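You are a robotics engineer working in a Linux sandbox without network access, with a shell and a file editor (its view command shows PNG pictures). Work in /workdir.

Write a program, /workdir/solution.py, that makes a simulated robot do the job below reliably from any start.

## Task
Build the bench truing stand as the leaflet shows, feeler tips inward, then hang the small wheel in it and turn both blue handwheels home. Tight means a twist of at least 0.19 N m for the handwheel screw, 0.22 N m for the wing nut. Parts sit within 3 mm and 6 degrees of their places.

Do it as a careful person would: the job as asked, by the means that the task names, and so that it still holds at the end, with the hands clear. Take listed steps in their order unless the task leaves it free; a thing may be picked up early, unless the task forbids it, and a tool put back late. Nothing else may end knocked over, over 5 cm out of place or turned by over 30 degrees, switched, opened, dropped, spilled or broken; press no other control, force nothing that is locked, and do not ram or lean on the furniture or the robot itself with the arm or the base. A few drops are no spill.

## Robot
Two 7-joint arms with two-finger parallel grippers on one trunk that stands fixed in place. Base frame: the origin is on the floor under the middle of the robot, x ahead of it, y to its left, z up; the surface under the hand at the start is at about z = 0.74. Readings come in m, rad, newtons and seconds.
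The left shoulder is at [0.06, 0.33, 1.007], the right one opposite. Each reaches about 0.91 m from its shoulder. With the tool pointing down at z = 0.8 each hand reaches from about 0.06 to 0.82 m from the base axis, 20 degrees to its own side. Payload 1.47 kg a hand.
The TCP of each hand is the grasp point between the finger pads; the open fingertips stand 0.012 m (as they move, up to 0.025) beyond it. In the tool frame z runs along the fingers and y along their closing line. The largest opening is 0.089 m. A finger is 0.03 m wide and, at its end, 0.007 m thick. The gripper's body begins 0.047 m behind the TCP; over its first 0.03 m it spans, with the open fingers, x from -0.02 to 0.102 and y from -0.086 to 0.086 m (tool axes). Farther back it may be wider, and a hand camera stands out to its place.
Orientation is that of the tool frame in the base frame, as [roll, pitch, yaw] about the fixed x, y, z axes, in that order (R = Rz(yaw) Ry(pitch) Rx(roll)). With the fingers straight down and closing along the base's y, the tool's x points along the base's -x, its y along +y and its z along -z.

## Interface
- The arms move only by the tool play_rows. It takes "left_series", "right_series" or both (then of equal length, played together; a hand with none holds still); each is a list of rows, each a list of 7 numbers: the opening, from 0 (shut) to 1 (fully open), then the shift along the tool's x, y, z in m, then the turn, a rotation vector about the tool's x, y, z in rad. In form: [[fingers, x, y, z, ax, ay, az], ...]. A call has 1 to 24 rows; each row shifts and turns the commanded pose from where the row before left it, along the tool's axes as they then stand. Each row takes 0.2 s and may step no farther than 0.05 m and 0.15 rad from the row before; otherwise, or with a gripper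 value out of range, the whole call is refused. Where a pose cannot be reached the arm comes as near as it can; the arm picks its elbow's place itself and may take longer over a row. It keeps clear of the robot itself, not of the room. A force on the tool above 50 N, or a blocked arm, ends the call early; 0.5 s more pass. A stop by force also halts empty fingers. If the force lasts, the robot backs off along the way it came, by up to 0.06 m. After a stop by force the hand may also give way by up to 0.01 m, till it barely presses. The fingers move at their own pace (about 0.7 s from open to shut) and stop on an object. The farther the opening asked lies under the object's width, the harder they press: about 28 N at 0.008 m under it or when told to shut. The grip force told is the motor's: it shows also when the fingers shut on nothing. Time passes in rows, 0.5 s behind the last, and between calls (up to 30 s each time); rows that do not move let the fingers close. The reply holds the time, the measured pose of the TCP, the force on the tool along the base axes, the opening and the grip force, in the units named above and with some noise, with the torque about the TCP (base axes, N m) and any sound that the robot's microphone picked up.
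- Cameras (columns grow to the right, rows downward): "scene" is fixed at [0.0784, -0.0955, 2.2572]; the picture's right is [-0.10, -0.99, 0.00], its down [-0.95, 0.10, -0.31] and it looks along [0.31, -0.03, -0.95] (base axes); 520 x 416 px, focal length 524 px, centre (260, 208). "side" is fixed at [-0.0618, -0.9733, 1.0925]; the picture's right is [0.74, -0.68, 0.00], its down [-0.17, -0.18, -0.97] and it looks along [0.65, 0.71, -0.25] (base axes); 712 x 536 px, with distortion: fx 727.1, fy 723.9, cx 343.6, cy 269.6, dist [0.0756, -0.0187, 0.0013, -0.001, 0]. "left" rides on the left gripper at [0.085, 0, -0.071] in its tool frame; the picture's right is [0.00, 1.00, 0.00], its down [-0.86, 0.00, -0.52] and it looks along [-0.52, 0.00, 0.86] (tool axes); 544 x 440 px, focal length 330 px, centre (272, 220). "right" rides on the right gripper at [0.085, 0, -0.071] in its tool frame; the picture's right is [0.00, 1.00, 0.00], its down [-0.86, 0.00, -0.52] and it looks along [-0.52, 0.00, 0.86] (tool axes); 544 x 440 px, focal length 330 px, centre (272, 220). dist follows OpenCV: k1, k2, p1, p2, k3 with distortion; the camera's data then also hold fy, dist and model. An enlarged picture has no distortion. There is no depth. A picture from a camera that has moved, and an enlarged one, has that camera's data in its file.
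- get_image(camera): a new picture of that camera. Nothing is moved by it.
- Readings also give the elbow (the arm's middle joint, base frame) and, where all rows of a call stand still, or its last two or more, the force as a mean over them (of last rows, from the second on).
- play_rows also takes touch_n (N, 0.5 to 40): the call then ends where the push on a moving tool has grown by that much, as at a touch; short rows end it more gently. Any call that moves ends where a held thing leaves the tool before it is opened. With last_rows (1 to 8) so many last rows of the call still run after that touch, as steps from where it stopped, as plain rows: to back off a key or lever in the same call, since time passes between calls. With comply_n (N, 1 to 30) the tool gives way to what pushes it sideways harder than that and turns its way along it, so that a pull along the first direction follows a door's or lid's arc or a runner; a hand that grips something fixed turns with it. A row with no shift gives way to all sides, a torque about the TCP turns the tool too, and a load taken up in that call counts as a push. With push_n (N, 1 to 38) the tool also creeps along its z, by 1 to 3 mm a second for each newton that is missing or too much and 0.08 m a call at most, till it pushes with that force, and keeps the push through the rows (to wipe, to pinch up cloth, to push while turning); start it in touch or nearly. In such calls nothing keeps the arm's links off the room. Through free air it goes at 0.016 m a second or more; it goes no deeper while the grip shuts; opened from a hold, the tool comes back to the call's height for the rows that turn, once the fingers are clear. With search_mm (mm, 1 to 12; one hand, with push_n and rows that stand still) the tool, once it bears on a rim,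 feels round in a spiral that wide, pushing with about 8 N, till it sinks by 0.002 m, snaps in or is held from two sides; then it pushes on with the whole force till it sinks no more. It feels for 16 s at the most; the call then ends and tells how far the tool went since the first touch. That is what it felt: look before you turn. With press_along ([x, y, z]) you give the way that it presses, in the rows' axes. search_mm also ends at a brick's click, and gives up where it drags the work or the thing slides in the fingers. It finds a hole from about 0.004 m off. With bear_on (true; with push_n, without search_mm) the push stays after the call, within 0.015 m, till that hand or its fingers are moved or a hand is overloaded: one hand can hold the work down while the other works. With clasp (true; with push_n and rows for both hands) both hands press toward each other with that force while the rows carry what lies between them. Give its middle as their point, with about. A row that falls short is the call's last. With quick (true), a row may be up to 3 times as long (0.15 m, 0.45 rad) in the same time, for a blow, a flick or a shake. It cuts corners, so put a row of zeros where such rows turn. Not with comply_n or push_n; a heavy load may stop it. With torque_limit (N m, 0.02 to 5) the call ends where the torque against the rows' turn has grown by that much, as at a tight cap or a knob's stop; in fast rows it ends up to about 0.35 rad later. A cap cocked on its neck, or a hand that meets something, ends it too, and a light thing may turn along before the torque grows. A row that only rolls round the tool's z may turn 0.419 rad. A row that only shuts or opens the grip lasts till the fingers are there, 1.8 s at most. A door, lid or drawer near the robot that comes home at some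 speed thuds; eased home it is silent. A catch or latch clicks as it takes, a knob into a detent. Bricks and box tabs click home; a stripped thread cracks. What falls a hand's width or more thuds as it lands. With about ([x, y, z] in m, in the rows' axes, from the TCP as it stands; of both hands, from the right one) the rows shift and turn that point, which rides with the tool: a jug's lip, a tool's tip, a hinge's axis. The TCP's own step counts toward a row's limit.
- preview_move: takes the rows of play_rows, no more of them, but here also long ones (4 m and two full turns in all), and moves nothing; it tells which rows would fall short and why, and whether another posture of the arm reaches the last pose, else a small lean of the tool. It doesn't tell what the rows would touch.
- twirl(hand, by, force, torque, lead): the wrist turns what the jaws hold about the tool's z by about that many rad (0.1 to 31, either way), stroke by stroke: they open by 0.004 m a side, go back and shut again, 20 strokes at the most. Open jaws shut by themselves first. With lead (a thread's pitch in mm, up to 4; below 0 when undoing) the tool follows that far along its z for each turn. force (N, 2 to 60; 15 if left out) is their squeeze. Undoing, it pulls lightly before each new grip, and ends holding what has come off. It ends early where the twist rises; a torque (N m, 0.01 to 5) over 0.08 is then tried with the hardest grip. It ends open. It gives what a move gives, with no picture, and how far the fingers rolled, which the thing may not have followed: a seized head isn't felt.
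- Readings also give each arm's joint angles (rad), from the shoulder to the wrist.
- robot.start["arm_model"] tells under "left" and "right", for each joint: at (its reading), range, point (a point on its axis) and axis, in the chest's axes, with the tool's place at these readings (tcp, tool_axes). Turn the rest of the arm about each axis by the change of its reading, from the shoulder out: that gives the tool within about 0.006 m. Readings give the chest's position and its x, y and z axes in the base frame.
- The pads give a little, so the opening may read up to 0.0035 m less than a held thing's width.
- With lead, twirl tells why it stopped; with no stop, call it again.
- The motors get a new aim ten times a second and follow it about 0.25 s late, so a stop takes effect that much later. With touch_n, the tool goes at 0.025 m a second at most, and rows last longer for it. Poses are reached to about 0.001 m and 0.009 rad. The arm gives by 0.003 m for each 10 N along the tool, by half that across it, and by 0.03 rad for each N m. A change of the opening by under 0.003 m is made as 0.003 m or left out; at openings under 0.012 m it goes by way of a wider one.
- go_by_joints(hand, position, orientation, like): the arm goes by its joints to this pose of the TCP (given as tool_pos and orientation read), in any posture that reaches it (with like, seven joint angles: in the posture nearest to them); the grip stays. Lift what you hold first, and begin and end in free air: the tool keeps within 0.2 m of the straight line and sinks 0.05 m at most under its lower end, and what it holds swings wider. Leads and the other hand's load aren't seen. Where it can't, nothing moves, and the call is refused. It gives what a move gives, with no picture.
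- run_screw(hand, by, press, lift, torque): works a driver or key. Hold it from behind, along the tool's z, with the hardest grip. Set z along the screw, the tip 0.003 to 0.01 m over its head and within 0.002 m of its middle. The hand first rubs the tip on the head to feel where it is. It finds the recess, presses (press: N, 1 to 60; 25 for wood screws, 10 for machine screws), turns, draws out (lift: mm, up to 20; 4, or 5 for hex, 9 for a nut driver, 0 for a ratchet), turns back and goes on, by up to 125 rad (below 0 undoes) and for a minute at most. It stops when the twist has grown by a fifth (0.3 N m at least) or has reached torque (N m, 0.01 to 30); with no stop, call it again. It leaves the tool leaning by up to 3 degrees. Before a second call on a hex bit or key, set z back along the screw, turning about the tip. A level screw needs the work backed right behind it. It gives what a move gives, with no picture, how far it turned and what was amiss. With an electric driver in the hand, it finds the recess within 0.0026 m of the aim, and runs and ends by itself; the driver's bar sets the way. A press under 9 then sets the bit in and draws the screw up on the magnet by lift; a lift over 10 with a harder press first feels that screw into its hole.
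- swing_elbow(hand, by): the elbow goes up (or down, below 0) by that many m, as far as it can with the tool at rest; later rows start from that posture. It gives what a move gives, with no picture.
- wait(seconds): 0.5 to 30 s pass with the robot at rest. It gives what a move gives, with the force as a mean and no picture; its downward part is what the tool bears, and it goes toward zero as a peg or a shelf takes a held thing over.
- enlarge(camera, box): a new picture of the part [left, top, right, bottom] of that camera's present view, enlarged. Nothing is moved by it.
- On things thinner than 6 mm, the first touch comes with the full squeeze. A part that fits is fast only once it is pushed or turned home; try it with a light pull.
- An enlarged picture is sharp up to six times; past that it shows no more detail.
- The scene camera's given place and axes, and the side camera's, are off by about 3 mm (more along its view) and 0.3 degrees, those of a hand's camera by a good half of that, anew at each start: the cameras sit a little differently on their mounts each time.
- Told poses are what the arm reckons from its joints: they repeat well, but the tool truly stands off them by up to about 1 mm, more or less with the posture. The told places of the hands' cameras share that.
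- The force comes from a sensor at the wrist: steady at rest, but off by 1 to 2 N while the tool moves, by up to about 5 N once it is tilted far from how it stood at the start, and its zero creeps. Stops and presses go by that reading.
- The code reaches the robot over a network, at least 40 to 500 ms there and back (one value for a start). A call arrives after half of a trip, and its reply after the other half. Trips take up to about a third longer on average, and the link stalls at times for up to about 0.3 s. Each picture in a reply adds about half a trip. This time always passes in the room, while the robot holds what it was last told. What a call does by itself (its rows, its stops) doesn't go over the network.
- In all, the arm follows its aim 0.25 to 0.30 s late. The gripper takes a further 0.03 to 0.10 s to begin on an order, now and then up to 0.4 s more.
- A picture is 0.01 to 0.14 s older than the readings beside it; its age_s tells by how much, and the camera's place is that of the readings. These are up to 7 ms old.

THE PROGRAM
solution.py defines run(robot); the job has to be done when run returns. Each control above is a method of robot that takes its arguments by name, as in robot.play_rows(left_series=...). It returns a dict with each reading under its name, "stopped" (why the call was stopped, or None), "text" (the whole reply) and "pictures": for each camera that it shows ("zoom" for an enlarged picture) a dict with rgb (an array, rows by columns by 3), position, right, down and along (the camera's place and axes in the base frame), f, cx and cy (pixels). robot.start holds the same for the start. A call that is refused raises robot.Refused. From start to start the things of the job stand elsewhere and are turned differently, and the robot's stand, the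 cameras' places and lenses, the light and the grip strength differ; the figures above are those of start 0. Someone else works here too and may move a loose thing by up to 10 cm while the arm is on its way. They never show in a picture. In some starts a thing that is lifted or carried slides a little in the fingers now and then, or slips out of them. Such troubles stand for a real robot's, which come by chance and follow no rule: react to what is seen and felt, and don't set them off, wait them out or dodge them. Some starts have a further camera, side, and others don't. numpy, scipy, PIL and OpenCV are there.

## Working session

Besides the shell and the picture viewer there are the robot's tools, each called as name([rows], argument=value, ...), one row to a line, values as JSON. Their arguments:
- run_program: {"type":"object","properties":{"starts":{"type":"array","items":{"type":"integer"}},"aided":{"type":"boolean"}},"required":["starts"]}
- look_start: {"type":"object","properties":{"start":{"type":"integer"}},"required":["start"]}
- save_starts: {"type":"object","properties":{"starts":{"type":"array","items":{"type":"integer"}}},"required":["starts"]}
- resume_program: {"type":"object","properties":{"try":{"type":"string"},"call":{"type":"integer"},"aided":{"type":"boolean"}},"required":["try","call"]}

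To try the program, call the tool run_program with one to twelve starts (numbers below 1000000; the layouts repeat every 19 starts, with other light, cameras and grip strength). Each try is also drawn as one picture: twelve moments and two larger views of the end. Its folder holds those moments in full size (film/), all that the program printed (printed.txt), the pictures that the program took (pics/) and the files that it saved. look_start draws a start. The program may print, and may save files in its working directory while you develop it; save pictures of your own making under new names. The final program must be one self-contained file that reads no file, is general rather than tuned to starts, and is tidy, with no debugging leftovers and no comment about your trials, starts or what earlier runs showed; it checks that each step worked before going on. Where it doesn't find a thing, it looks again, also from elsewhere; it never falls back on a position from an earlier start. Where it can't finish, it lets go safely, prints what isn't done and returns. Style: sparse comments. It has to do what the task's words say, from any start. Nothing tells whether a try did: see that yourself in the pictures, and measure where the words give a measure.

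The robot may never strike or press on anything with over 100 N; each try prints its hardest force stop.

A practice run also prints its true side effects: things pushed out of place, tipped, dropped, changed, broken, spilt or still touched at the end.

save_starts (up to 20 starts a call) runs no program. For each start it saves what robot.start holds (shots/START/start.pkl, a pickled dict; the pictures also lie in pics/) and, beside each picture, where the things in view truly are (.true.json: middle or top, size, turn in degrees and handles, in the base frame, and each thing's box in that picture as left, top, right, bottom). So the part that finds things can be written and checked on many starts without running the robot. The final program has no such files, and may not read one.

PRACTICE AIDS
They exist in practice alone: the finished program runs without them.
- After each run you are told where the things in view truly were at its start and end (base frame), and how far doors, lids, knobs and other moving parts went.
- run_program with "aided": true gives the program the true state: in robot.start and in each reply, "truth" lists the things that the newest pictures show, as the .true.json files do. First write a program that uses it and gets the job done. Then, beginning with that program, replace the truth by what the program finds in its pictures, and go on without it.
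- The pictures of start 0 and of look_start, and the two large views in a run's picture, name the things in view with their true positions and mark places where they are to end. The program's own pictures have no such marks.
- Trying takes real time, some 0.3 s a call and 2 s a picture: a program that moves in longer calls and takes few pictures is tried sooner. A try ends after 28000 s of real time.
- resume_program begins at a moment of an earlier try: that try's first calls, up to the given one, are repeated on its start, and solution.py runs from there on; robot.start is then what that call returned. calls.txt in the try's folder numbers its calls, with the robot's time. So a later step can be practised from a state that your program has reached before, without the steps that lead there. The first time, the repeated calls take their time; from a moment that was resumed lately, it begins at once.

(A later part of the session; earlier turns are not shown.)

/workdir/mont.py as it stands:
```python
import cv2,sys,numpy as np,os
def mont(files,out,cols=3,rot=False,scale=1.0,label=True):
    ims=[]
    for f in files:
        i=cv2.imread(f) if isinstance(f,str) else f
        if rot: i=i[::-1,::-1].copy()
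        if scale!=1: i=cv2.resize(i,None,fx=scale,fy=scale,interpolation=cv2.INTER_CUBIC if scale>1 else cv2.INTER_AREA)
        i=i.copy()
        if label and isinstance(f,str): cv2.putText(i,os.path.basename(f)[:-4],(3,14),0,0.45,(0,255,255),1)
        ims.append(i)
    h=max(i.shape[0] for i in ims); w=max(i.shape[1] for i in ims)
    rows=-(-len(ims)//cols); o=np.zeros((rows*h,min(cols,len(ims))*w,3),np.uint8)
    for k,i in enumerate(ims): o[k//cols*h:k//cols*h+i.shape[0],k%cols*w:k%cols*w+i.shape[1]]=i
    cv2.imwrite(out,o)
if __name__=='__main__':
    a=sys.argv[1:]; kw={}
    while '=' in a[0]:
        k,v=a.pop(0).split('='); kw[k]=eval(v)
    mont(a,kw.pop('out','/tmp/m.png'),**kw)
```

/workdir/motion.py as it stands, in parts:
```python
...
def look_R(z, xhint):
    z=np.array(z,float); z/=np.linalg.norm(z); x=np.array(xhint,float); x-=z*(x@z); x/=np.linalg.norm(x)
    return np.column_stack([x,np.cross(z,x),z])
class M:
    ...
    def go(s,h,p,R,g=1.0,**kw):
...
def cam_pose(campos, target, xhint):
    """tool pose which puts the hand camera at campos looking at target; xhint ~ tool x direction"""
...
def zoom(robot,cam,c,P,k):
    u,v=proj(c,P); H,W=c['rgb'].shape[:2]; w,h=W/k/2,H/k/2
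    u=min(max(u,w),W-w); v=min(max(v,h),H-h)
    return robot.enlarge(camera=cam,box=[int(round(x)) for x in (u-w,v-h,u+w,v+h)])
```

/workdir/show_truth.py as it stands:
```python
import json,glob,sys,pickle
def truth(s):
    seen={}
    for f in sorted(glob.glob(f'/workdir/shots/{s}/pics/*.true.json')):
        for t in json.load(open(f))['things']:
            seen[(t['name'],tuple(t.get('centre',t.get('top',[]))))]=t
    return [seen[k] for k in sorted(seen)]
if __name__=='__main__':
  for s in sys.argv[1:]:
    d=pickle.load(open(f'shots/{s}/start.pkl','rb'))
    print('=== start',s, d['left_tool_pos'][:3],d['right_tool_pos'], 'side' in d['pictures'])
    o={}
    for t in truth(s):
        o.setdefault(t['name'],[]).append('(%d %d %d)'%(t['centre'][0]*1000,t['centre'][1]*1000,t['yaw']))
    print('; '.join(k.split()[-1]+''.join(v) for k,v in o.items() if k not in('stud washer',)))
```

View /tmp/m.png

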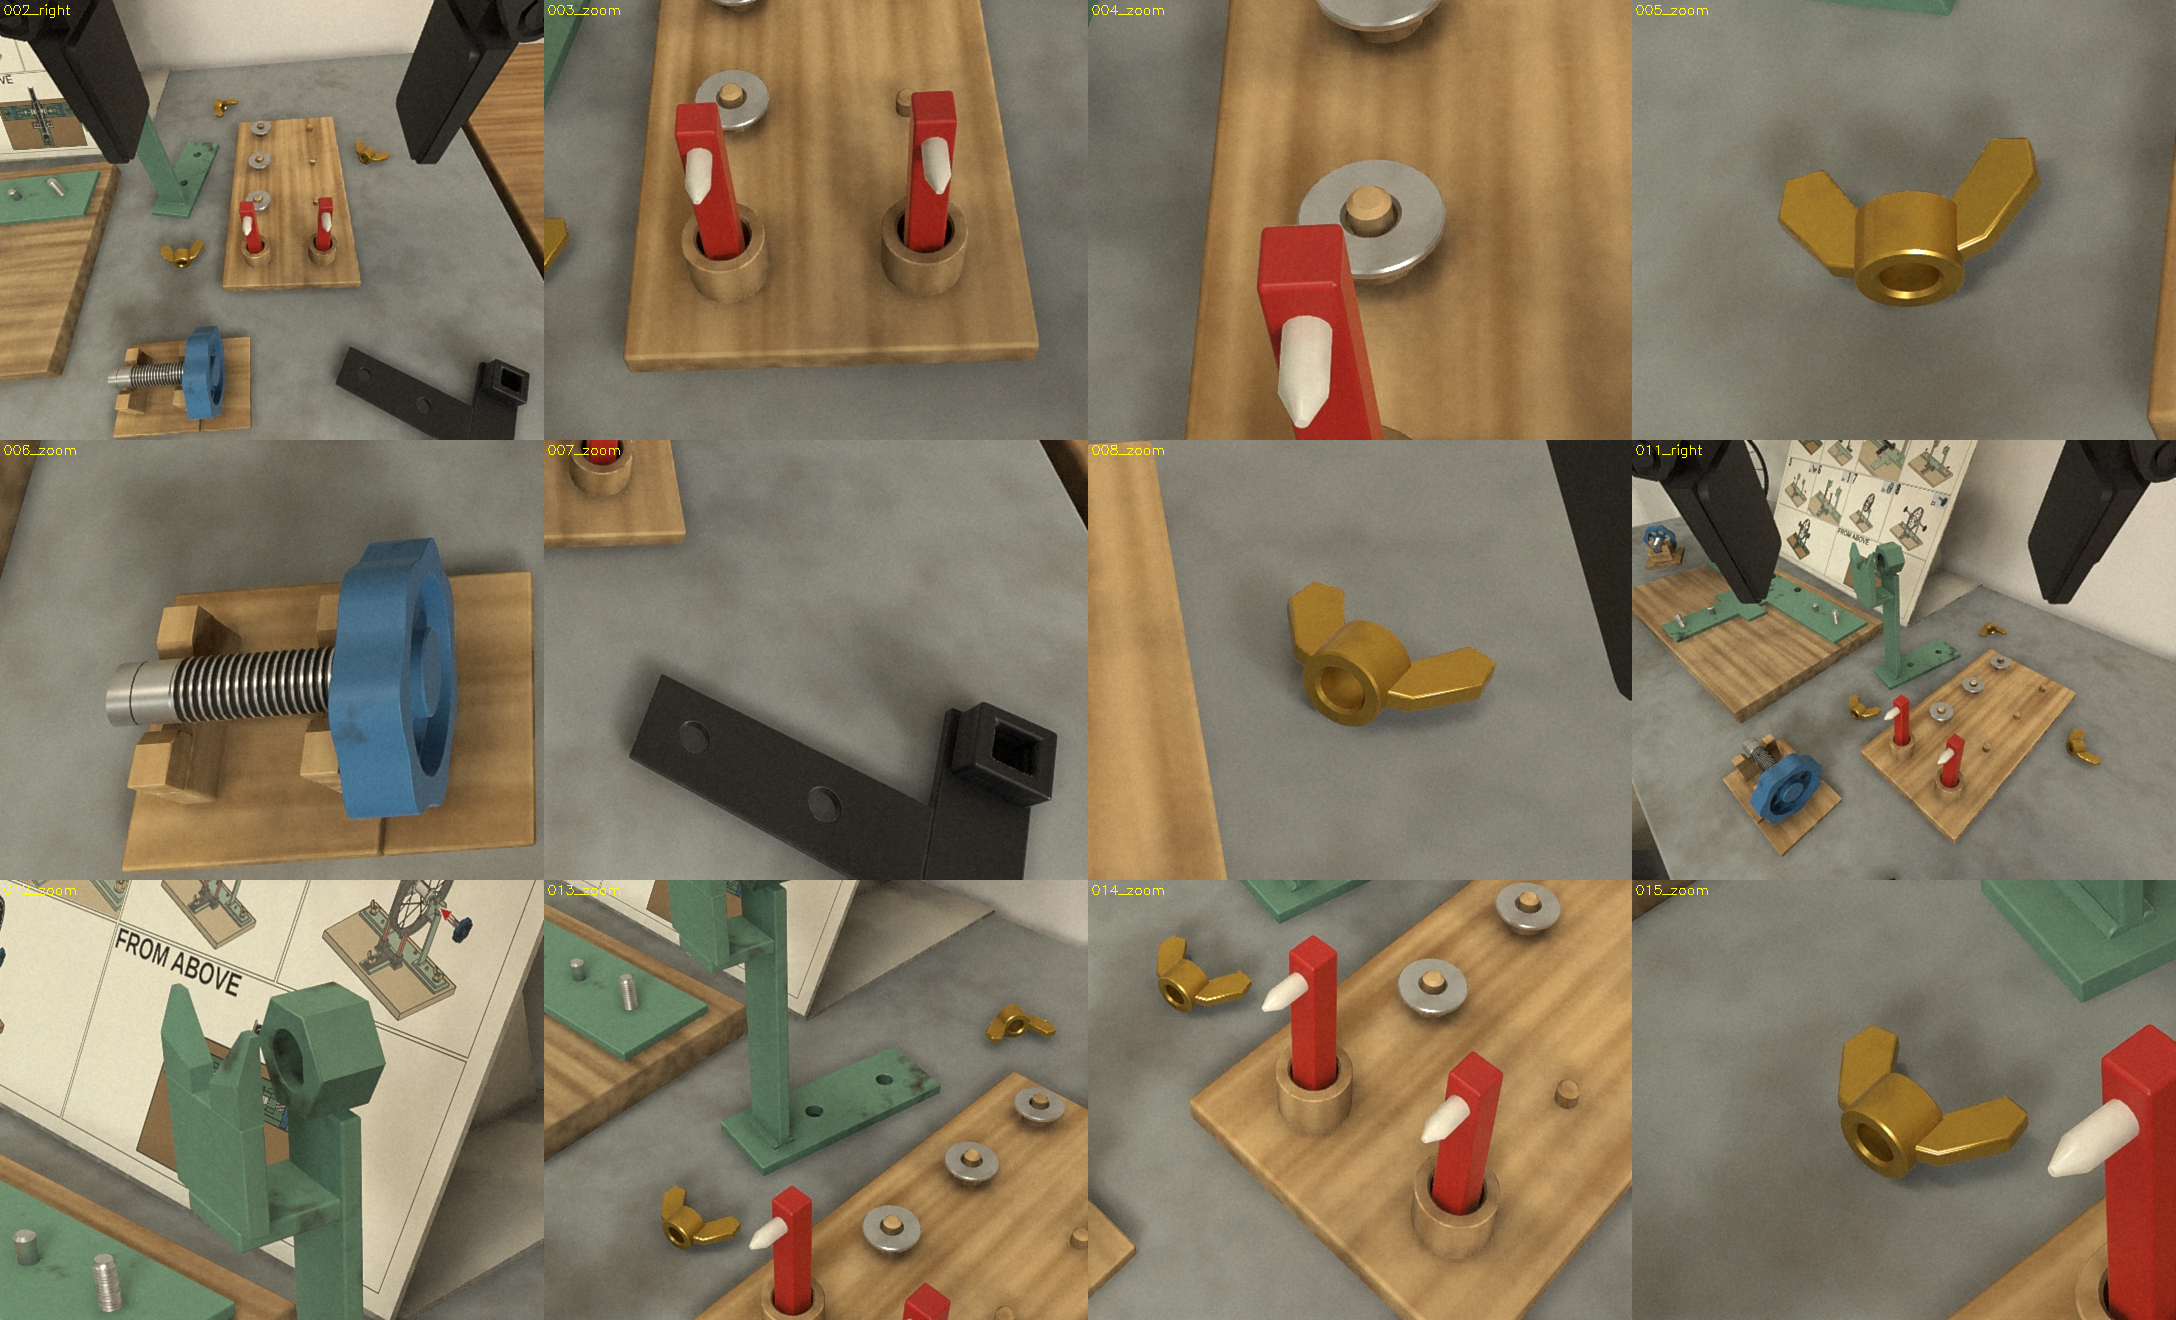

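View /tmp/m2.png

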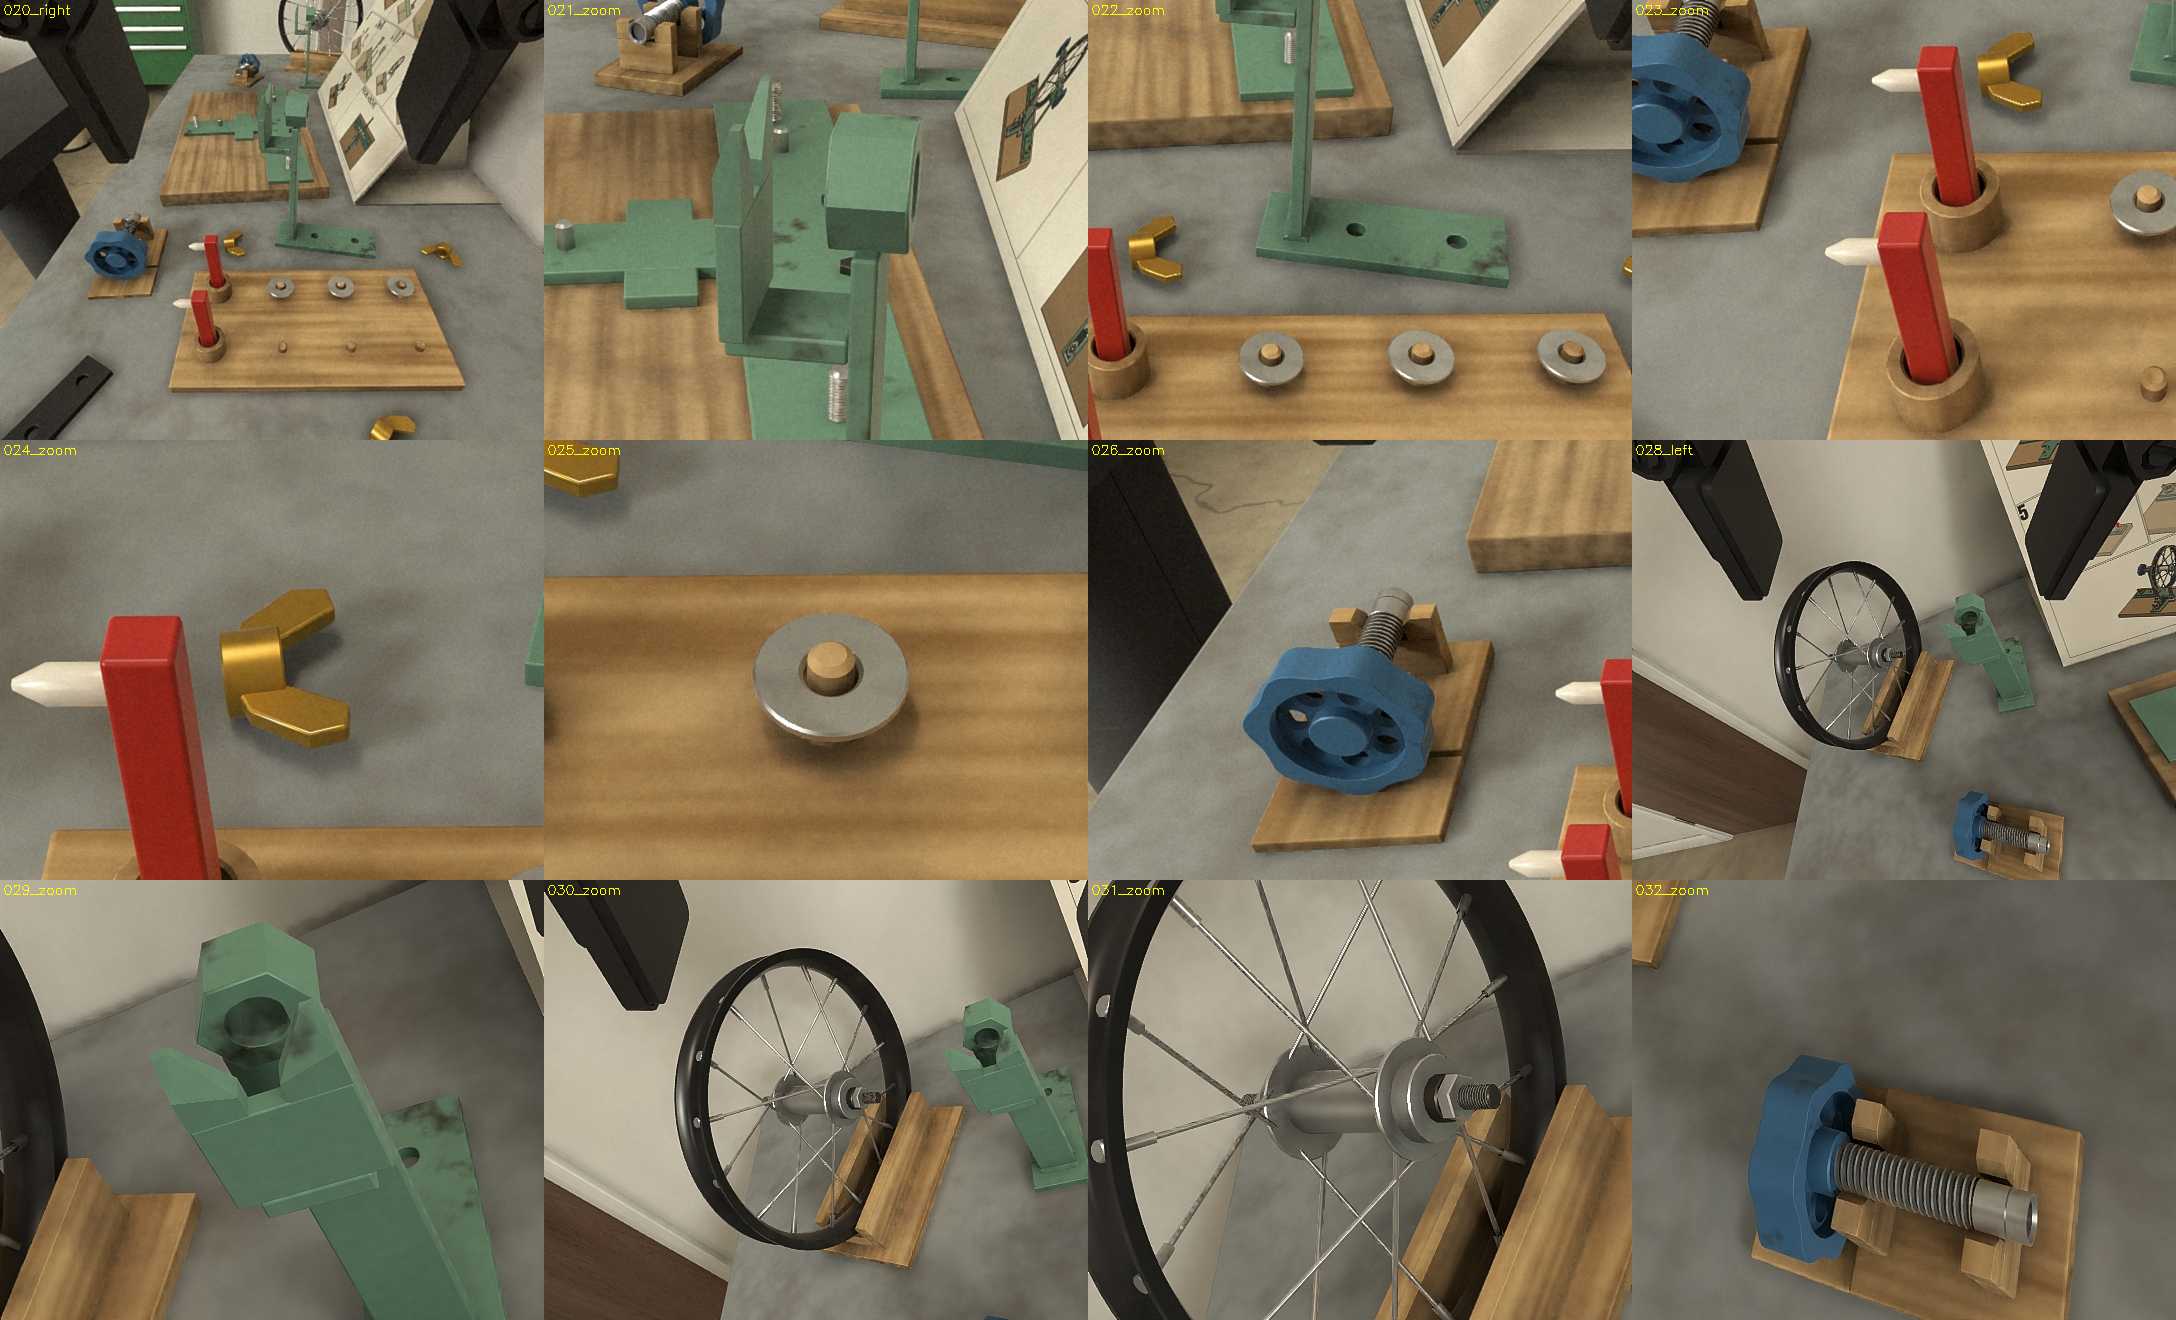

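```bash
cd /workdir; python3 -c "
from show_truth import *
import collections
c=collections.defaultdict(collections.Counter)
for s in range(19):
    for t in truth(s):
        c[t['name']][(t['centre'][2],tuple(t['size']),t['tilt'],tuple(t['foot_top_z']),tuple(k for k in t if k not in ('name','centre','size','yaw','tilt','foot_top_z','box')))]+=1
for k,v in c.items():
    print(k)
    for a,n in v.items(): print('   ',n,a)
import pickle,numpy as np
for s in range(19):
    d=pickle.load(open(f'shots/{s}/start.pkl','rb'))
    print(s,{k:(np.round(p['position'],2).tolist() if k in('scene','side') else '',p['f'],p['rgb'].shape[:2]) for k,p in d['pictures'].items()})
"; python3 mont.py cols=4 scale=0.75 shots/{1,3,5,6,8,11,13,14,15,16,17,18}/pics/000_side.png
```

```text
gauge bar
    19 (0.751, (0.092, 0.108, 0.022), 0, (0.74, 0.762), ())
handwheel screw
    38 (0.773, (0.055, 0.054, 0.069), 90, (0.744, 0.801), ())
rim feeler
    38 (0.785, (0.024, 0.01, 0.07), 0, (0.75, 0.82), ())
screw cradle
    10 (0.758, (0.092, 0.06, 0.036), 0, (0.74, 0.776), ())
small spoked wheel
    19 (0.858, (0.215, 0.215, 0.116), 90, (0.75, 0.965), ())
stand base
    19 (0.762, (0.38, 0.22, 0.045), 0, (0.74, 0.785), ())
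stand upright
    38 (0.823, (0.166, 0.04, 0.125), 90, (0.74, 0.906), ())
stud washer
    57 (0.759, (0.024, 0.024, 0.002), 0, (0.758, 0.76), ())
wing nut
    53 (0.748, (0.04, 0.016, 0.022), 90, (0.74, 0.756), ())
    2 (0.758, (0.04, 0.016, 0.022), 90, (0.75, 0.766), ())
    1 (0.748, (0.04, 0.016, 0.022), 102, (0.735, 0.761), ())
    1 (0.748, (0.04, 0.016, 0.022), 90, (0.735, 0.761), ())
leaflet
    6 (0.873, (0.42, 0.193, 0.265), 0, (0.74, 1.005), ())
wing nut board
    3 (0.754, (0.115, 0.22, 0.028), 0, (0.74, 0.767), ())
0 {'scene': ([0.08, -0.1, 2.26], 523.9, (416, 520)), 'right': ('', 329.8, (440, 544)), 'left': ('', 329.8, (440, 544)), 'side': ([-0.06, -0.97, 1.09], 727.1, (536, 712))}
1 {'scene': ([-0.03, 0.01, 1.5], 206.8, (416, 520)), 'right': ('', 329.8, (440, 544)), 'left': ('', 329.8, (440, 544)), 'side': ([0.47, -0.93, 1.29], 515.8, (536, 712))}
2 {'scene': ([-0.08, 0.06, 2.26], 567.8, (416, 520)), 'right': ('', 329.8, (440, 544)), 'left': ('', 329.8, (440, 544)), 'side': ([0.02, 0.87, 1.31], 605.6, (536, 712))}
3 {'scene': ([0.65, -0.05, 1.92], 369.7, (416, 520)), 'right': ('', 329.8, (440, 544)), 'left': ('', 329.8, (440, 544)), 'side': ([0.03, 0.79, 1.43], 727.1, (536, 712))}
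4 {'scene': ([0.55, 0.08, 2.3], 548.3, (416, 520)), 'right': ('', 329.8, (440, 544)), 'left': ('', 329.8, (440, 544)), 'side': ([-0.13, -0.81, 1.11], 708.0, (536, 712))}
5 {'scene': ([0.36, 0.16, 1.92], 354.3, (416, 520)), 'right': ('', 329.8, (440, 544)), 'left': ('', 329.8, (440, 544)), 'side': ([0.09, -0.93, 1.15], 671.1, (536, 712))}
6 {'scene': ([0.71, -0.17, 1.87], 370.0, (416, 520)), 'right': ('', 329.8, (440, 544)), 'left': ('', 329.8, (440, 544)), 'side': ([0.03, -0.78, 1.16], 629.4, (536, 712))}
7 {'scene': ([0.04, 0.02, 1.91], 471.4, (416, 520)), 'right': ('', 329.8, (440, 544)), 'left': ('', 329.8, (440, 544)), 'side': ([0.13, 0.88, 1.28], 727.1, (536, 712))}
8 {'scene': ([0.05, 0.16, 1.9], 421.5, (416, 520)), 'right': ('', 329.8, (440, 544)), 'left': ('', 329.8, (440, 544)), 'side': ([0.03, 0.99, 1.11], 727.1, (536, 712))}
9 {'scene': ([0.68, 0.08, 1.88], 401.2, (416, 520)), 'right': ('', 329.8, (440, 544)), 'left': ('', 329.8, (440, 544)), 'side': ([-0.03, -1.14, 1.16], 727.1, (536, 712))}
10 {'scene': ([0.6, -0.25, 1.92], 354.6, (416, 520)), 'right': ('', 329.8, (440, 544)), 'left': ('', 329.8, (440, 544)), 'side': ([0.09, -0.91, 1.1], 689.2, (536, 712))}
11 {'scene': ([0.53, 0.23, 1.95], 362.6, (416, 520)), 'right': ('', 329.8, (440, 544)), 'left': ('', 329.8, (440, 544)), 'side': ([-0.13, -1.2, 1.3], 727.1, (536, 712))}
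12 {'scene': ([0.72, -0.11, 1.93], 382.0, (416, 520)), 'right': ('', 329.8, (440, 544)), 'left': ('', 329.8, (440, 544)), 'side': ([-0.19, -1.11, 1.23], 727.1, (536, 712))}
13 {'scene': ([0.65, -0.1, 2.27], 571.5, (416, 520)), 'right': ('', 329.8, (440, 544)), 'left': ('', 329.8, (440, 544)), 'side': ([0.12, -0.98, 1.12], 668.1, (536, 712))}
14 {'scene': ([0.3, 0.19, 1.91], 363.8, (416, 520)), 'right': ('', 329.8, (440, 544)), 'left': ('', 329.8, (440, 544)), 'side': ([-0.14, -0.95, 1.79], 727.1, (536, 712))}
15 {'scene': ([0.59, -0.01, 1.95], 381.6, (416, 520)), 'right': ('', 329.8, (440, 544)), 'left': ('', 329.8, (440, 544)), 'side': ([-0.0, 0.86, 1.23], 727.1, (536, 712))}
16 {'scene': ([0.63, 0.19, 1.9], 450.4, (416, 520)), 'right': ('', 329.8, (440, 544)), 'left': ('', 329.8, (440, 544)), 'side': ([0.01, -0.85, 1.17], 667.5, (536, 712))}
17 {'scene': ([0.68, 0.14, 1.96], 430.6, (416, 520)), 'right': ('', 329.8, (440, 544)), 'left': ('', 329.8, (440, 544)), 'side': ([0.04, -0.87, 1.16], 711.0, (536, 712))}
18 {'scene': ([0.58, -0.25, 2.29], 425.8, (416, 520)), 'right': ('', 329.8, (440, 544)), 'left': ('', 329.8, (440, 544)), 'side': ([-0.04, -1.23, 1.31], 727.1, (536, 712))}
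```

View /tmp/m.png

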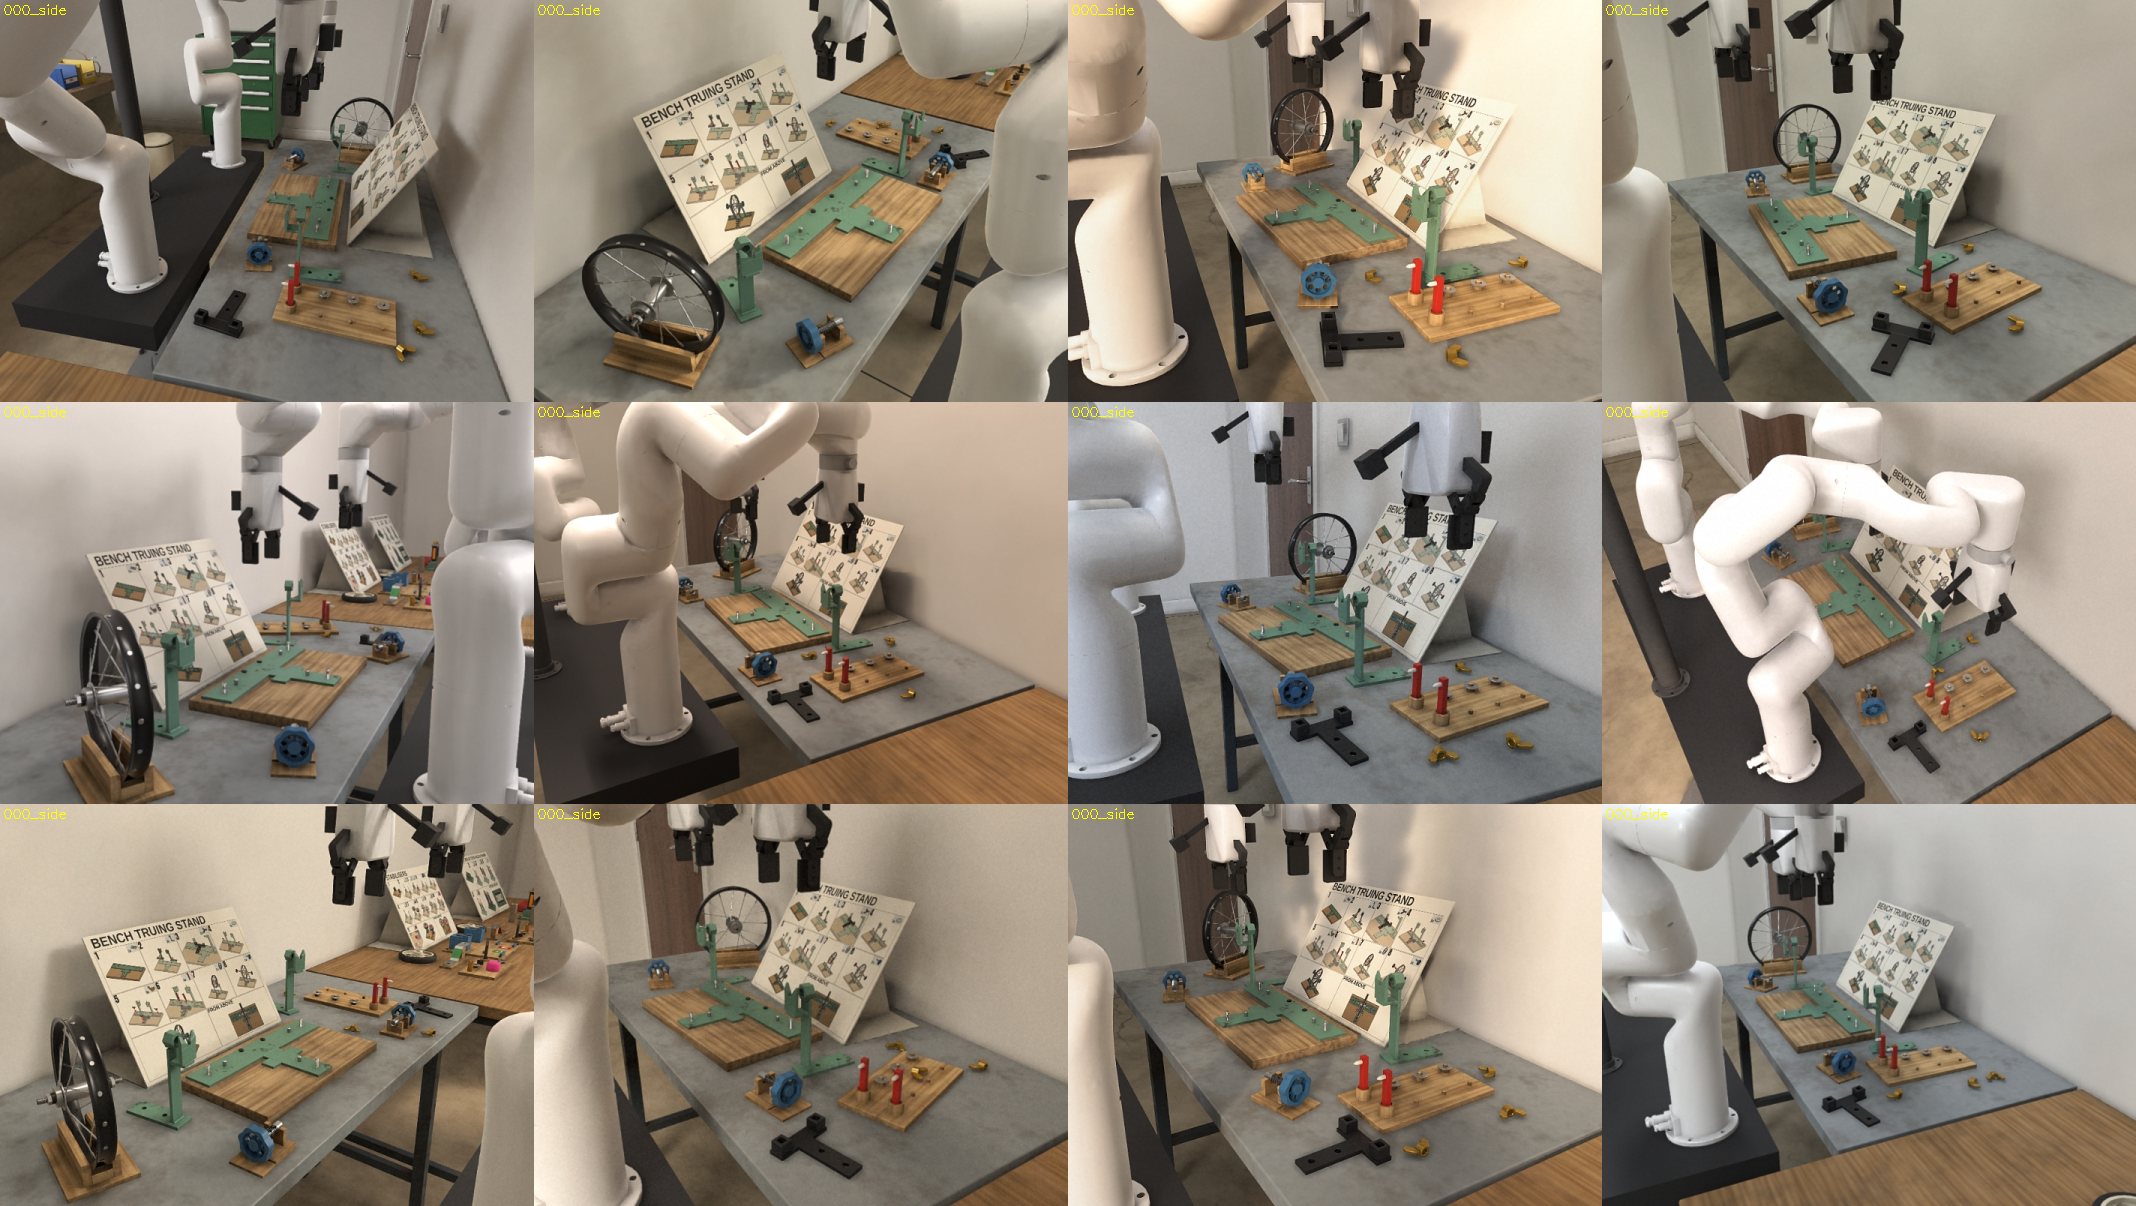

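```bash
cd /workdir; cat > solution.py <<'E'
import sys,time; sys.path.insert(0,'/workdir')
from motion import *
def run(robot):
    m=M(robot); log=[]
    def shot(h,zs=()):
        c=robot.get_image(camera=h)['pictures'][h]
        rd={k:v for k,v in m.last.items() if k not in('pictures','truth')}
        log.append((h,rd,c))
        for P,k in zs: log.append((h,rd,zoom(robot,h,c,P,k)['pictures']['zoom']))
    def view(h,campos,target,xh,zs=(),g=1):
        p,R=cam_pose(np.array(campos,float),target,xh)
        t=time.time(); r=m.go(h,p,R,g=g); t1=time.time()
        m.last=robot.wait(seconds=0.5)
        shot(h,zs)
        print(h,np.round(p-r[h+'_tool_pos'],3),r['stopped'], r[h+'_joint angles'],round(t1-t,1),round(time.time()-t1,1))
    r=robot.preview_move(left_series=[[1,0,0,0,0,0,2.0],[1,-0.5,0,0,0,0,0]]); print({k:v for k,v in r.items() if k not in('truth','pictures')})
    r=robot.preview_move(left_series=[[1,0,0,0,0,0,-2.0]]); print({k:v for k,v in r.items() if k not in('truth','pictures')})
    B=[.56,-.12,.765]
    view('left',[.45,-.10,1.15],[.50,-.12,.765],[-1,0,0])
    view('left',[.40,-.05,1.0],B,[-1,0,0],[([.60,0.02,.77],4),([.50,-.125,.77],3)])
    view('left',[.45,.10,1.05],B,[-1,1,0])
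    view('left',[.55,.12,1.10],B,[0,1,0])
    view('left',[.52,.0,1.12],[.55,-.08,.765],[0.7,1,0])
    view('left',[.55,.12,1.15],[.66,.16,.8],[0,1,0])
    view('left',[.50,.30,1.10],[.66,.16,.84],[-1,1,0],[([.66,.165,.88],4),([.72,.16,.745],3)])
    view('left',[.48,.25,1.0],[.53,.2,.77],[-1,0.3,0],[([.532,.197,.773],2.5)])
    view('left',[.46,.35,1.08],[.72,.303,.87],[-1,0,0],[([.72,.303,.858],3)])
    view('left',[.58,.33,1.22],[.72,.303,.87],[-1,0,0],[([.72,.303,.858],3)])
    view('left',[.55,.52,1.08],[.72,.303,.87],[-1,1,0],[([.72,.303,.858],3)])
    m.go('left',[.35,.40,1.1],look_R([0,0,-1],[-1,0,0]))
    for g in (1,.75,.5,.3,.15,0):
        m.last=robot.play_rows(left_series=[[g,0,0,0,0,0,0]]*5); shot('left'); print(g,m.last['left_finger_gap'],m.last['left_grip_force'])
    view('right',[.40,-.55,1.05],[.43,-.55,.75],[-1,0,0],[([.433,-.578,.751],2.2),([.448,-.412,.773],3)])
    view('right',[.30,-.60,.93],[.43,-.57,.75],[-1,0,0],[([.433,-.578,.751],1.7)])
    view('right',[.54,-.45,1.05],[.57,-.45,.75],[-1,0,0],[([.556,-.398,.748],6),([.605,-.467,.76],6),([.541,-.495,.785],3)])
    view('right',[.58,-.39,1.15],[.65,-.384,.75],[-1,0,0],[([.61,-.376,.88],4),([.66,-.384,.745],3)])
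    view('right',[.45,-.20,1.10],B,[-1,0,0])
    view('right',[.45,-.33,1.10],B,[-1,-1,0])
    view('right',[.56,-.33,1.12],B,[0,-1,0],[([.62,-.26,.77],4)])
    view('right',[.56,-.25,1.15],[.55,-.15,.765],[0.7,-1,0])
    view('right',[.50,-.72,1.02],[.45,-.55,.75],[0,-1,0],[([.433,-.578,.751],2.2),([.448,-.412,.773],3)])
    view('right',[.74,-.55,1.12],[.62,-.38,.84],[1,-1,0],[([.61,-.376,.88],4),([.66,-.384,.745],3)])
    pickle.dump(log,open('log.pkl','wb'))
E
```

```text
(no output)
```

run_program(starts=[0], aided=true)

```text
start 0: the program ran to its end; ended at 90 s after 99 calls; force stops 0; side effects: none; picture: runs/005_start0/film.png
truly, at the start (base frame, m): stand base middle [0.55, -0.122, 0.762], turned -86.0 degrees; stand upright middle [0.65, -0.384, 0.823], turned -11.0 degrees; stand upright middle [0.713, 0.159, 0.823], turned -5.0 degrees; stud washer middle [0.715, -0.467, 0.759], turned -90.0 degrees; stud washer middle [0.66, -0.467, 0.759], turned -90.0 degrees; stud washer middle [0.605, -0.467, 0.759], turned -90.0 degrees; gauge bar middle [0.433, -0.578, 0.751], turned 152.0 degrees; rim feeler middle [0.541, -0.523, 0.785], turned 0.0 degrees; rim feeler middle [0.541, -0.467, 0.785], turned 0.0 degrees; small spoked wheel middle [0.72, 0.303, 0.858], turned 157.0 degrees; wing nut middle [0.556, -0.398, 0.748], turned 99.0 degrees; wing nut middle [0.777, -0.415, 0.748], turned -34.0 degrees; wing nut middle [0.674, -0.585, 0.748], turned 49.0 degrees; handwheel screw middle [0.448, -0.412, 0.773], turned -169.0 degrees; handwheel screw middle [0.532, 0.197, 0.773], turned -15.0 degrees; screw cradle middle [0.448, -0.418, 0.758], turned -87.0 degrees
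truly, at the end (base frame, m): stand base middle [0.55, -0.122, 0.762], turned -86.0 degrees; stand upright middle [0.65, -0.384, 0.823], turned -11.0 degrees; stand upright middle [0.713, 0.159, 0.823], turned -5.0 degrees; stud washer middle [0.715, -0.467, 0.759], turned -90.0 degrees; stud washer middle [0.66, -0.467, 0.759], turned -90.0 degrees; stud washer middle [0.605, -0.467, 0.759], turned -90.0 degrees; gauge bar middle [0.433, -0.578, 0.751], turned 152.0 degrees; rim feeler middle [0.541, -0.523, 0.785], turned 0.0 degrees; rim feeler middle [0.541, -0.467, 0.785], turned 0.0 degrees; small spoked wheel middle [0.72, 0.303, 0.858], turned 157.0 degrees; wing nut middle [0.556, -0.398, 0.748], turned 99.0 degrees; wing nut middle [0.777, -0.415, 0.748], turned -34.0 degrees; wing nut middle [0.674, -0.585, 0.748], turned 49.0 degrees; handwheel screw middle [0.448, -0.412, 0.773], turned -169.0 degrees; handwheel screw middle [0.532, 0.197, 0.773], turned -15.0 degrees; wing nut board middle [0.63, -0.495, 0.754], turned -90.0 degrees
{'stopped': None, 'text': 'left hand would fall short: row 1, 2 (row 1: joint 7 at its end (1 is at the shoulder); short by 0.0 m and 0.646 rad; no clear posture reaches the last pose from here)', 'left hand would fall short': 'row 1, 2 (row 1: joint 7 at its end (1 is at the shoulder); short by 0.0 m and 0.646 rad; no clear posture reaches the last pose from here)'}
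{'stopped': None, 'text': 'every row is in reach', 'every row is in reach': ''}
left [ 0.009 -0.022 -0.01 ] None [0.604, 0.88, 0.218, 0.461, 0.08, 2.014, -2.36] 1.3 1.5
left [-0.  0.  0.] None [0.466, 0.276, 0.248, 1.869, 0.183, 0.799, -2.553] 1.7 2.7
left [-0.  0.  0.] None [-0.648, 0.642, 1.438, 1.766, -0.387, 1.182, -3.058] 2.5 1.6
left [0.022 0.004 0.021] None [-0.279, 1.548, 2.21, 1.499, -1.482, 2.072, -3.06] 1.8 1.6
left [-0.022 -0.077  0.008] None [-0.206, 1.628, 2.321, 1.497, -1.595, 2.178, -3.056] 1.0 1.6
left [0.053 0.07  0.032] None [-0.208, 1.628, 2.32, 1.497, -1.595, 2.176, -3.056] 0.9 1.6
left [-0.001 -0.001 -0.001] None [-0.625, 1.665, 2.416, 1.726, -1.66, 2.299, -2.946] 2.4 2.8
left [ 0.    -0.    -0.001] None [-0.63, 1.773, 2.166, 1.602, -1.438, 2.302, -2.396] 1.6 2.3
left [ 0.001 -0.     0.001] None [-1.094, 1.761, 2.356, 1.99, -1.546, 1.981, -2.29] 2.0 2.3
left [ 0.013 -0.001  0.011] None [-0.326, 1.059, 2.046, 0.494, -1.571, 2.306, -2.81] 1.8 2.4
left [-0.008  0.045 -0.03 ] None [-0.826, 1.499, 2.384, 1.269, -1.541, 2.183, -3.06] 1.7 2.2
1 0.0888 0.0
0.75 0.0667 0.0
0.5 0.044 0.0
0.3 0.0267 0.1
0.15 0.0127 0.1
0 0.0 22.4
right [-0. -0. -0.] None [-1.112, 0.358, 0.808, 1.731, -0.375, 1.606, 2.93] 1.7 3.4
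right [-0.    -0.    -0.001] None [-1.477, 0.028, 0.74, 2.32, 0.199, 0.871, 2.279] 1.6 2.8
right [ 0.001  0.001 -0.001] None [-0.386, 0.691, 0.33, 1.117, -0.248, 1.806, 3.06] 2.2 3.6
right [0.013 0.015 0.026] None [-0.152, 0.963, 0.188, 0.384, -0.185, 2.183, 3.049] 1.9 3.6
right [ 0.    -0.    -0.001] None [1.148, 0.314, -1.119, 1.689, 0.511, 1.569, 3.063] 2.6 2.1
right [-0.    -0.     0.001] None [1.189, -0.051, -1.101, 1.869, 0.148, 1.398, 2.414] 2.0 1.8
right [ 0.001 -0.    -0.   ] None [1.161, 0.185, -1.086, 1.691, 0.157, 1.368, 1.62] 2.1 2.6
right [-0.  0.  0.] None [1.36, -0.175, -0.892, 1.967, -0.485, 1.148, 1.614] 1.8 1.9
right [-0.002 -0.     0.001] None [1.709, -0.583, -2.028, 1.614, -0.569, 1.466, 1.344] 3.2 3.3
right [-0.     0.001 -0.001] None [2.44, -0.92, -1.986, 0.728, -0.693, 1.78, 0.787] 2.6 4.8
```

```bash
cd /workdir; d=$(ls -d runs/* | tail -1); echo $d; cat $d/printed.txt; python3 - <<E
import pickle,cv2
from mont import mont
L=pickle.load(open('$d/log.pkl','rb'))
ims=[]
for i,(h,rd,c) in enumerate(L):
    im=c['rgb'][::-1,::-1,::-1].copy(); cv2.putText(im,str(i),(5,30),0,1,(0,255,255),2); ims.append(im)
mont(ims,'/tmp/m.png',cols=8,scale=0.48)
E
```

```text
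runs/005_start0
{'stopped': None, 'text': 'left hand would fall short: row 1, 2 (row 1: joint 7 at its end (1 is at the shoulder); short by 0.0 m and 0.646 rad; no clear posture reaches the last pose from here)', 'left hand would fall short': 'row 1, 2 (row 1: joint 7 at its end (1 is at the shoulder); short by 0.0 m and 0.646 rad; no clear posture reaches the last pose from here)'}
{'stopped': None, 'text': 'every row is in reach', 'every row is in reach': ''}
left [ 0.009 -0.022 -0.01 ] None [0.604, 0.88, 0.218, 0.461, 0.08, 2.014, -2.36] 1.3 1.5
left [-0.  0.  0.] None [0.466, 0.276, 0.248, 1.869, 0.183, 0.799, -2.553] 1.7 2.7
left [-0.  0.  0.] None [-0.648, 0.642, 1.438, 1.766, -0.387, 1.182, -3.058] 2.5 1.6
left [0.022 0.004 0.021] None [-0.279, 1.548, 2.21, 1.499, -1.482, 2.072, -3.06] 1.8 1.6
left [-0.022 -0.077  0.008] None [-0.206, 1.628, 2.321, 1.497, -1.595, 2.178, -3.056] 1.0 1.6
left [0.053 0.07  0.032] None [-0.208, 1.628, 2.32, 1.497, -1.595, 2.176, -3.056] 0.9 1.6
left [-0.001 -0.001 -0.001] None [-0.625, 1.665, 2.416, 1.726, -1.66, 2.299, -2.946] 2.4 2.8
left [ 0.    -0.    -0.001] None [-0.63, 1.773, 2.166, 1.602, -1.438, 2.302, -2.396] 1.6 2.3
left [ 0.001 -0.     0.001] None [-1.094, 1.761, 2.356, 1.99, -1.546, 1.981, -2.29] 2.0 2.3
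left [ 0.013 -0.001  0.011] None [-0.326, 1.059, 2.046, 0.494, -1.571, 2.306, -2.81] 1.8 2.4
left [-0.008  0.045 -0.03 ] None [-0.826, 1.499, 2.384, 1.269, -1.541, 2.183, -3.06] 1.7 2.2
1 0.0888 0.0
0.75 0.0667 0.0
0.5 0.044 0.0
0.3 0.0267 0.1
0.15 0.0127 0.1
0 0.0 22.4
right [-0. -0. -0.] None [-1.112, 0.358, 0.808, 1.731, -0.375, 1.606, 2.93] 1.7 3.4
right [-0.    -0.    -0.001] None [-1.477, 0.028, 0.74, 2.32, 0.199, 0.871, 2.279] 1.6 2.8
right [ 0.001  0.001 -0.001] None [-0.386, 0.691, 0.33, 1.117, -0.248, 1.806, 3.06] 2.2 3.6
right [0.013 0.015 0.026] None [-0.152, 0.963, 0.188, 0.384, -0.185, 2.183, 3.049] 1.9 3.6
right [ 0.    -0.    -0.001] None [1.148, 0.314, -1.119, 1.689, 0.511, 1.569, 3.063] 2.6 2.1
right [-0.    -0.     0.001] None [1.189, -0.051, -1.101, 1.869, 0.148, 1.398, 2.414] 2.0 1.8
right [ 0.001 -0.    -0.   ] None [1.161, 0.185, -1.086, 1.691, 0.157, 1.368, 1.62] 2.1 2.6
right [-0.  0.  0.] None [1.36, -0.175, -0.892, 1.967, -0.485, 1.148, 1.614] 1.8 1.9
right [-0.002 -0.     0.001] None [1.709, -0.583, -2.028, 1.614, -0.569, 1.466, 1.344] 3.2 3.3
right [-0.     0.001 -0.001] None [2.44, -0.92, -1.986, 0.728, -0.693, 1.78, 0.787] 2.6 4.8
```

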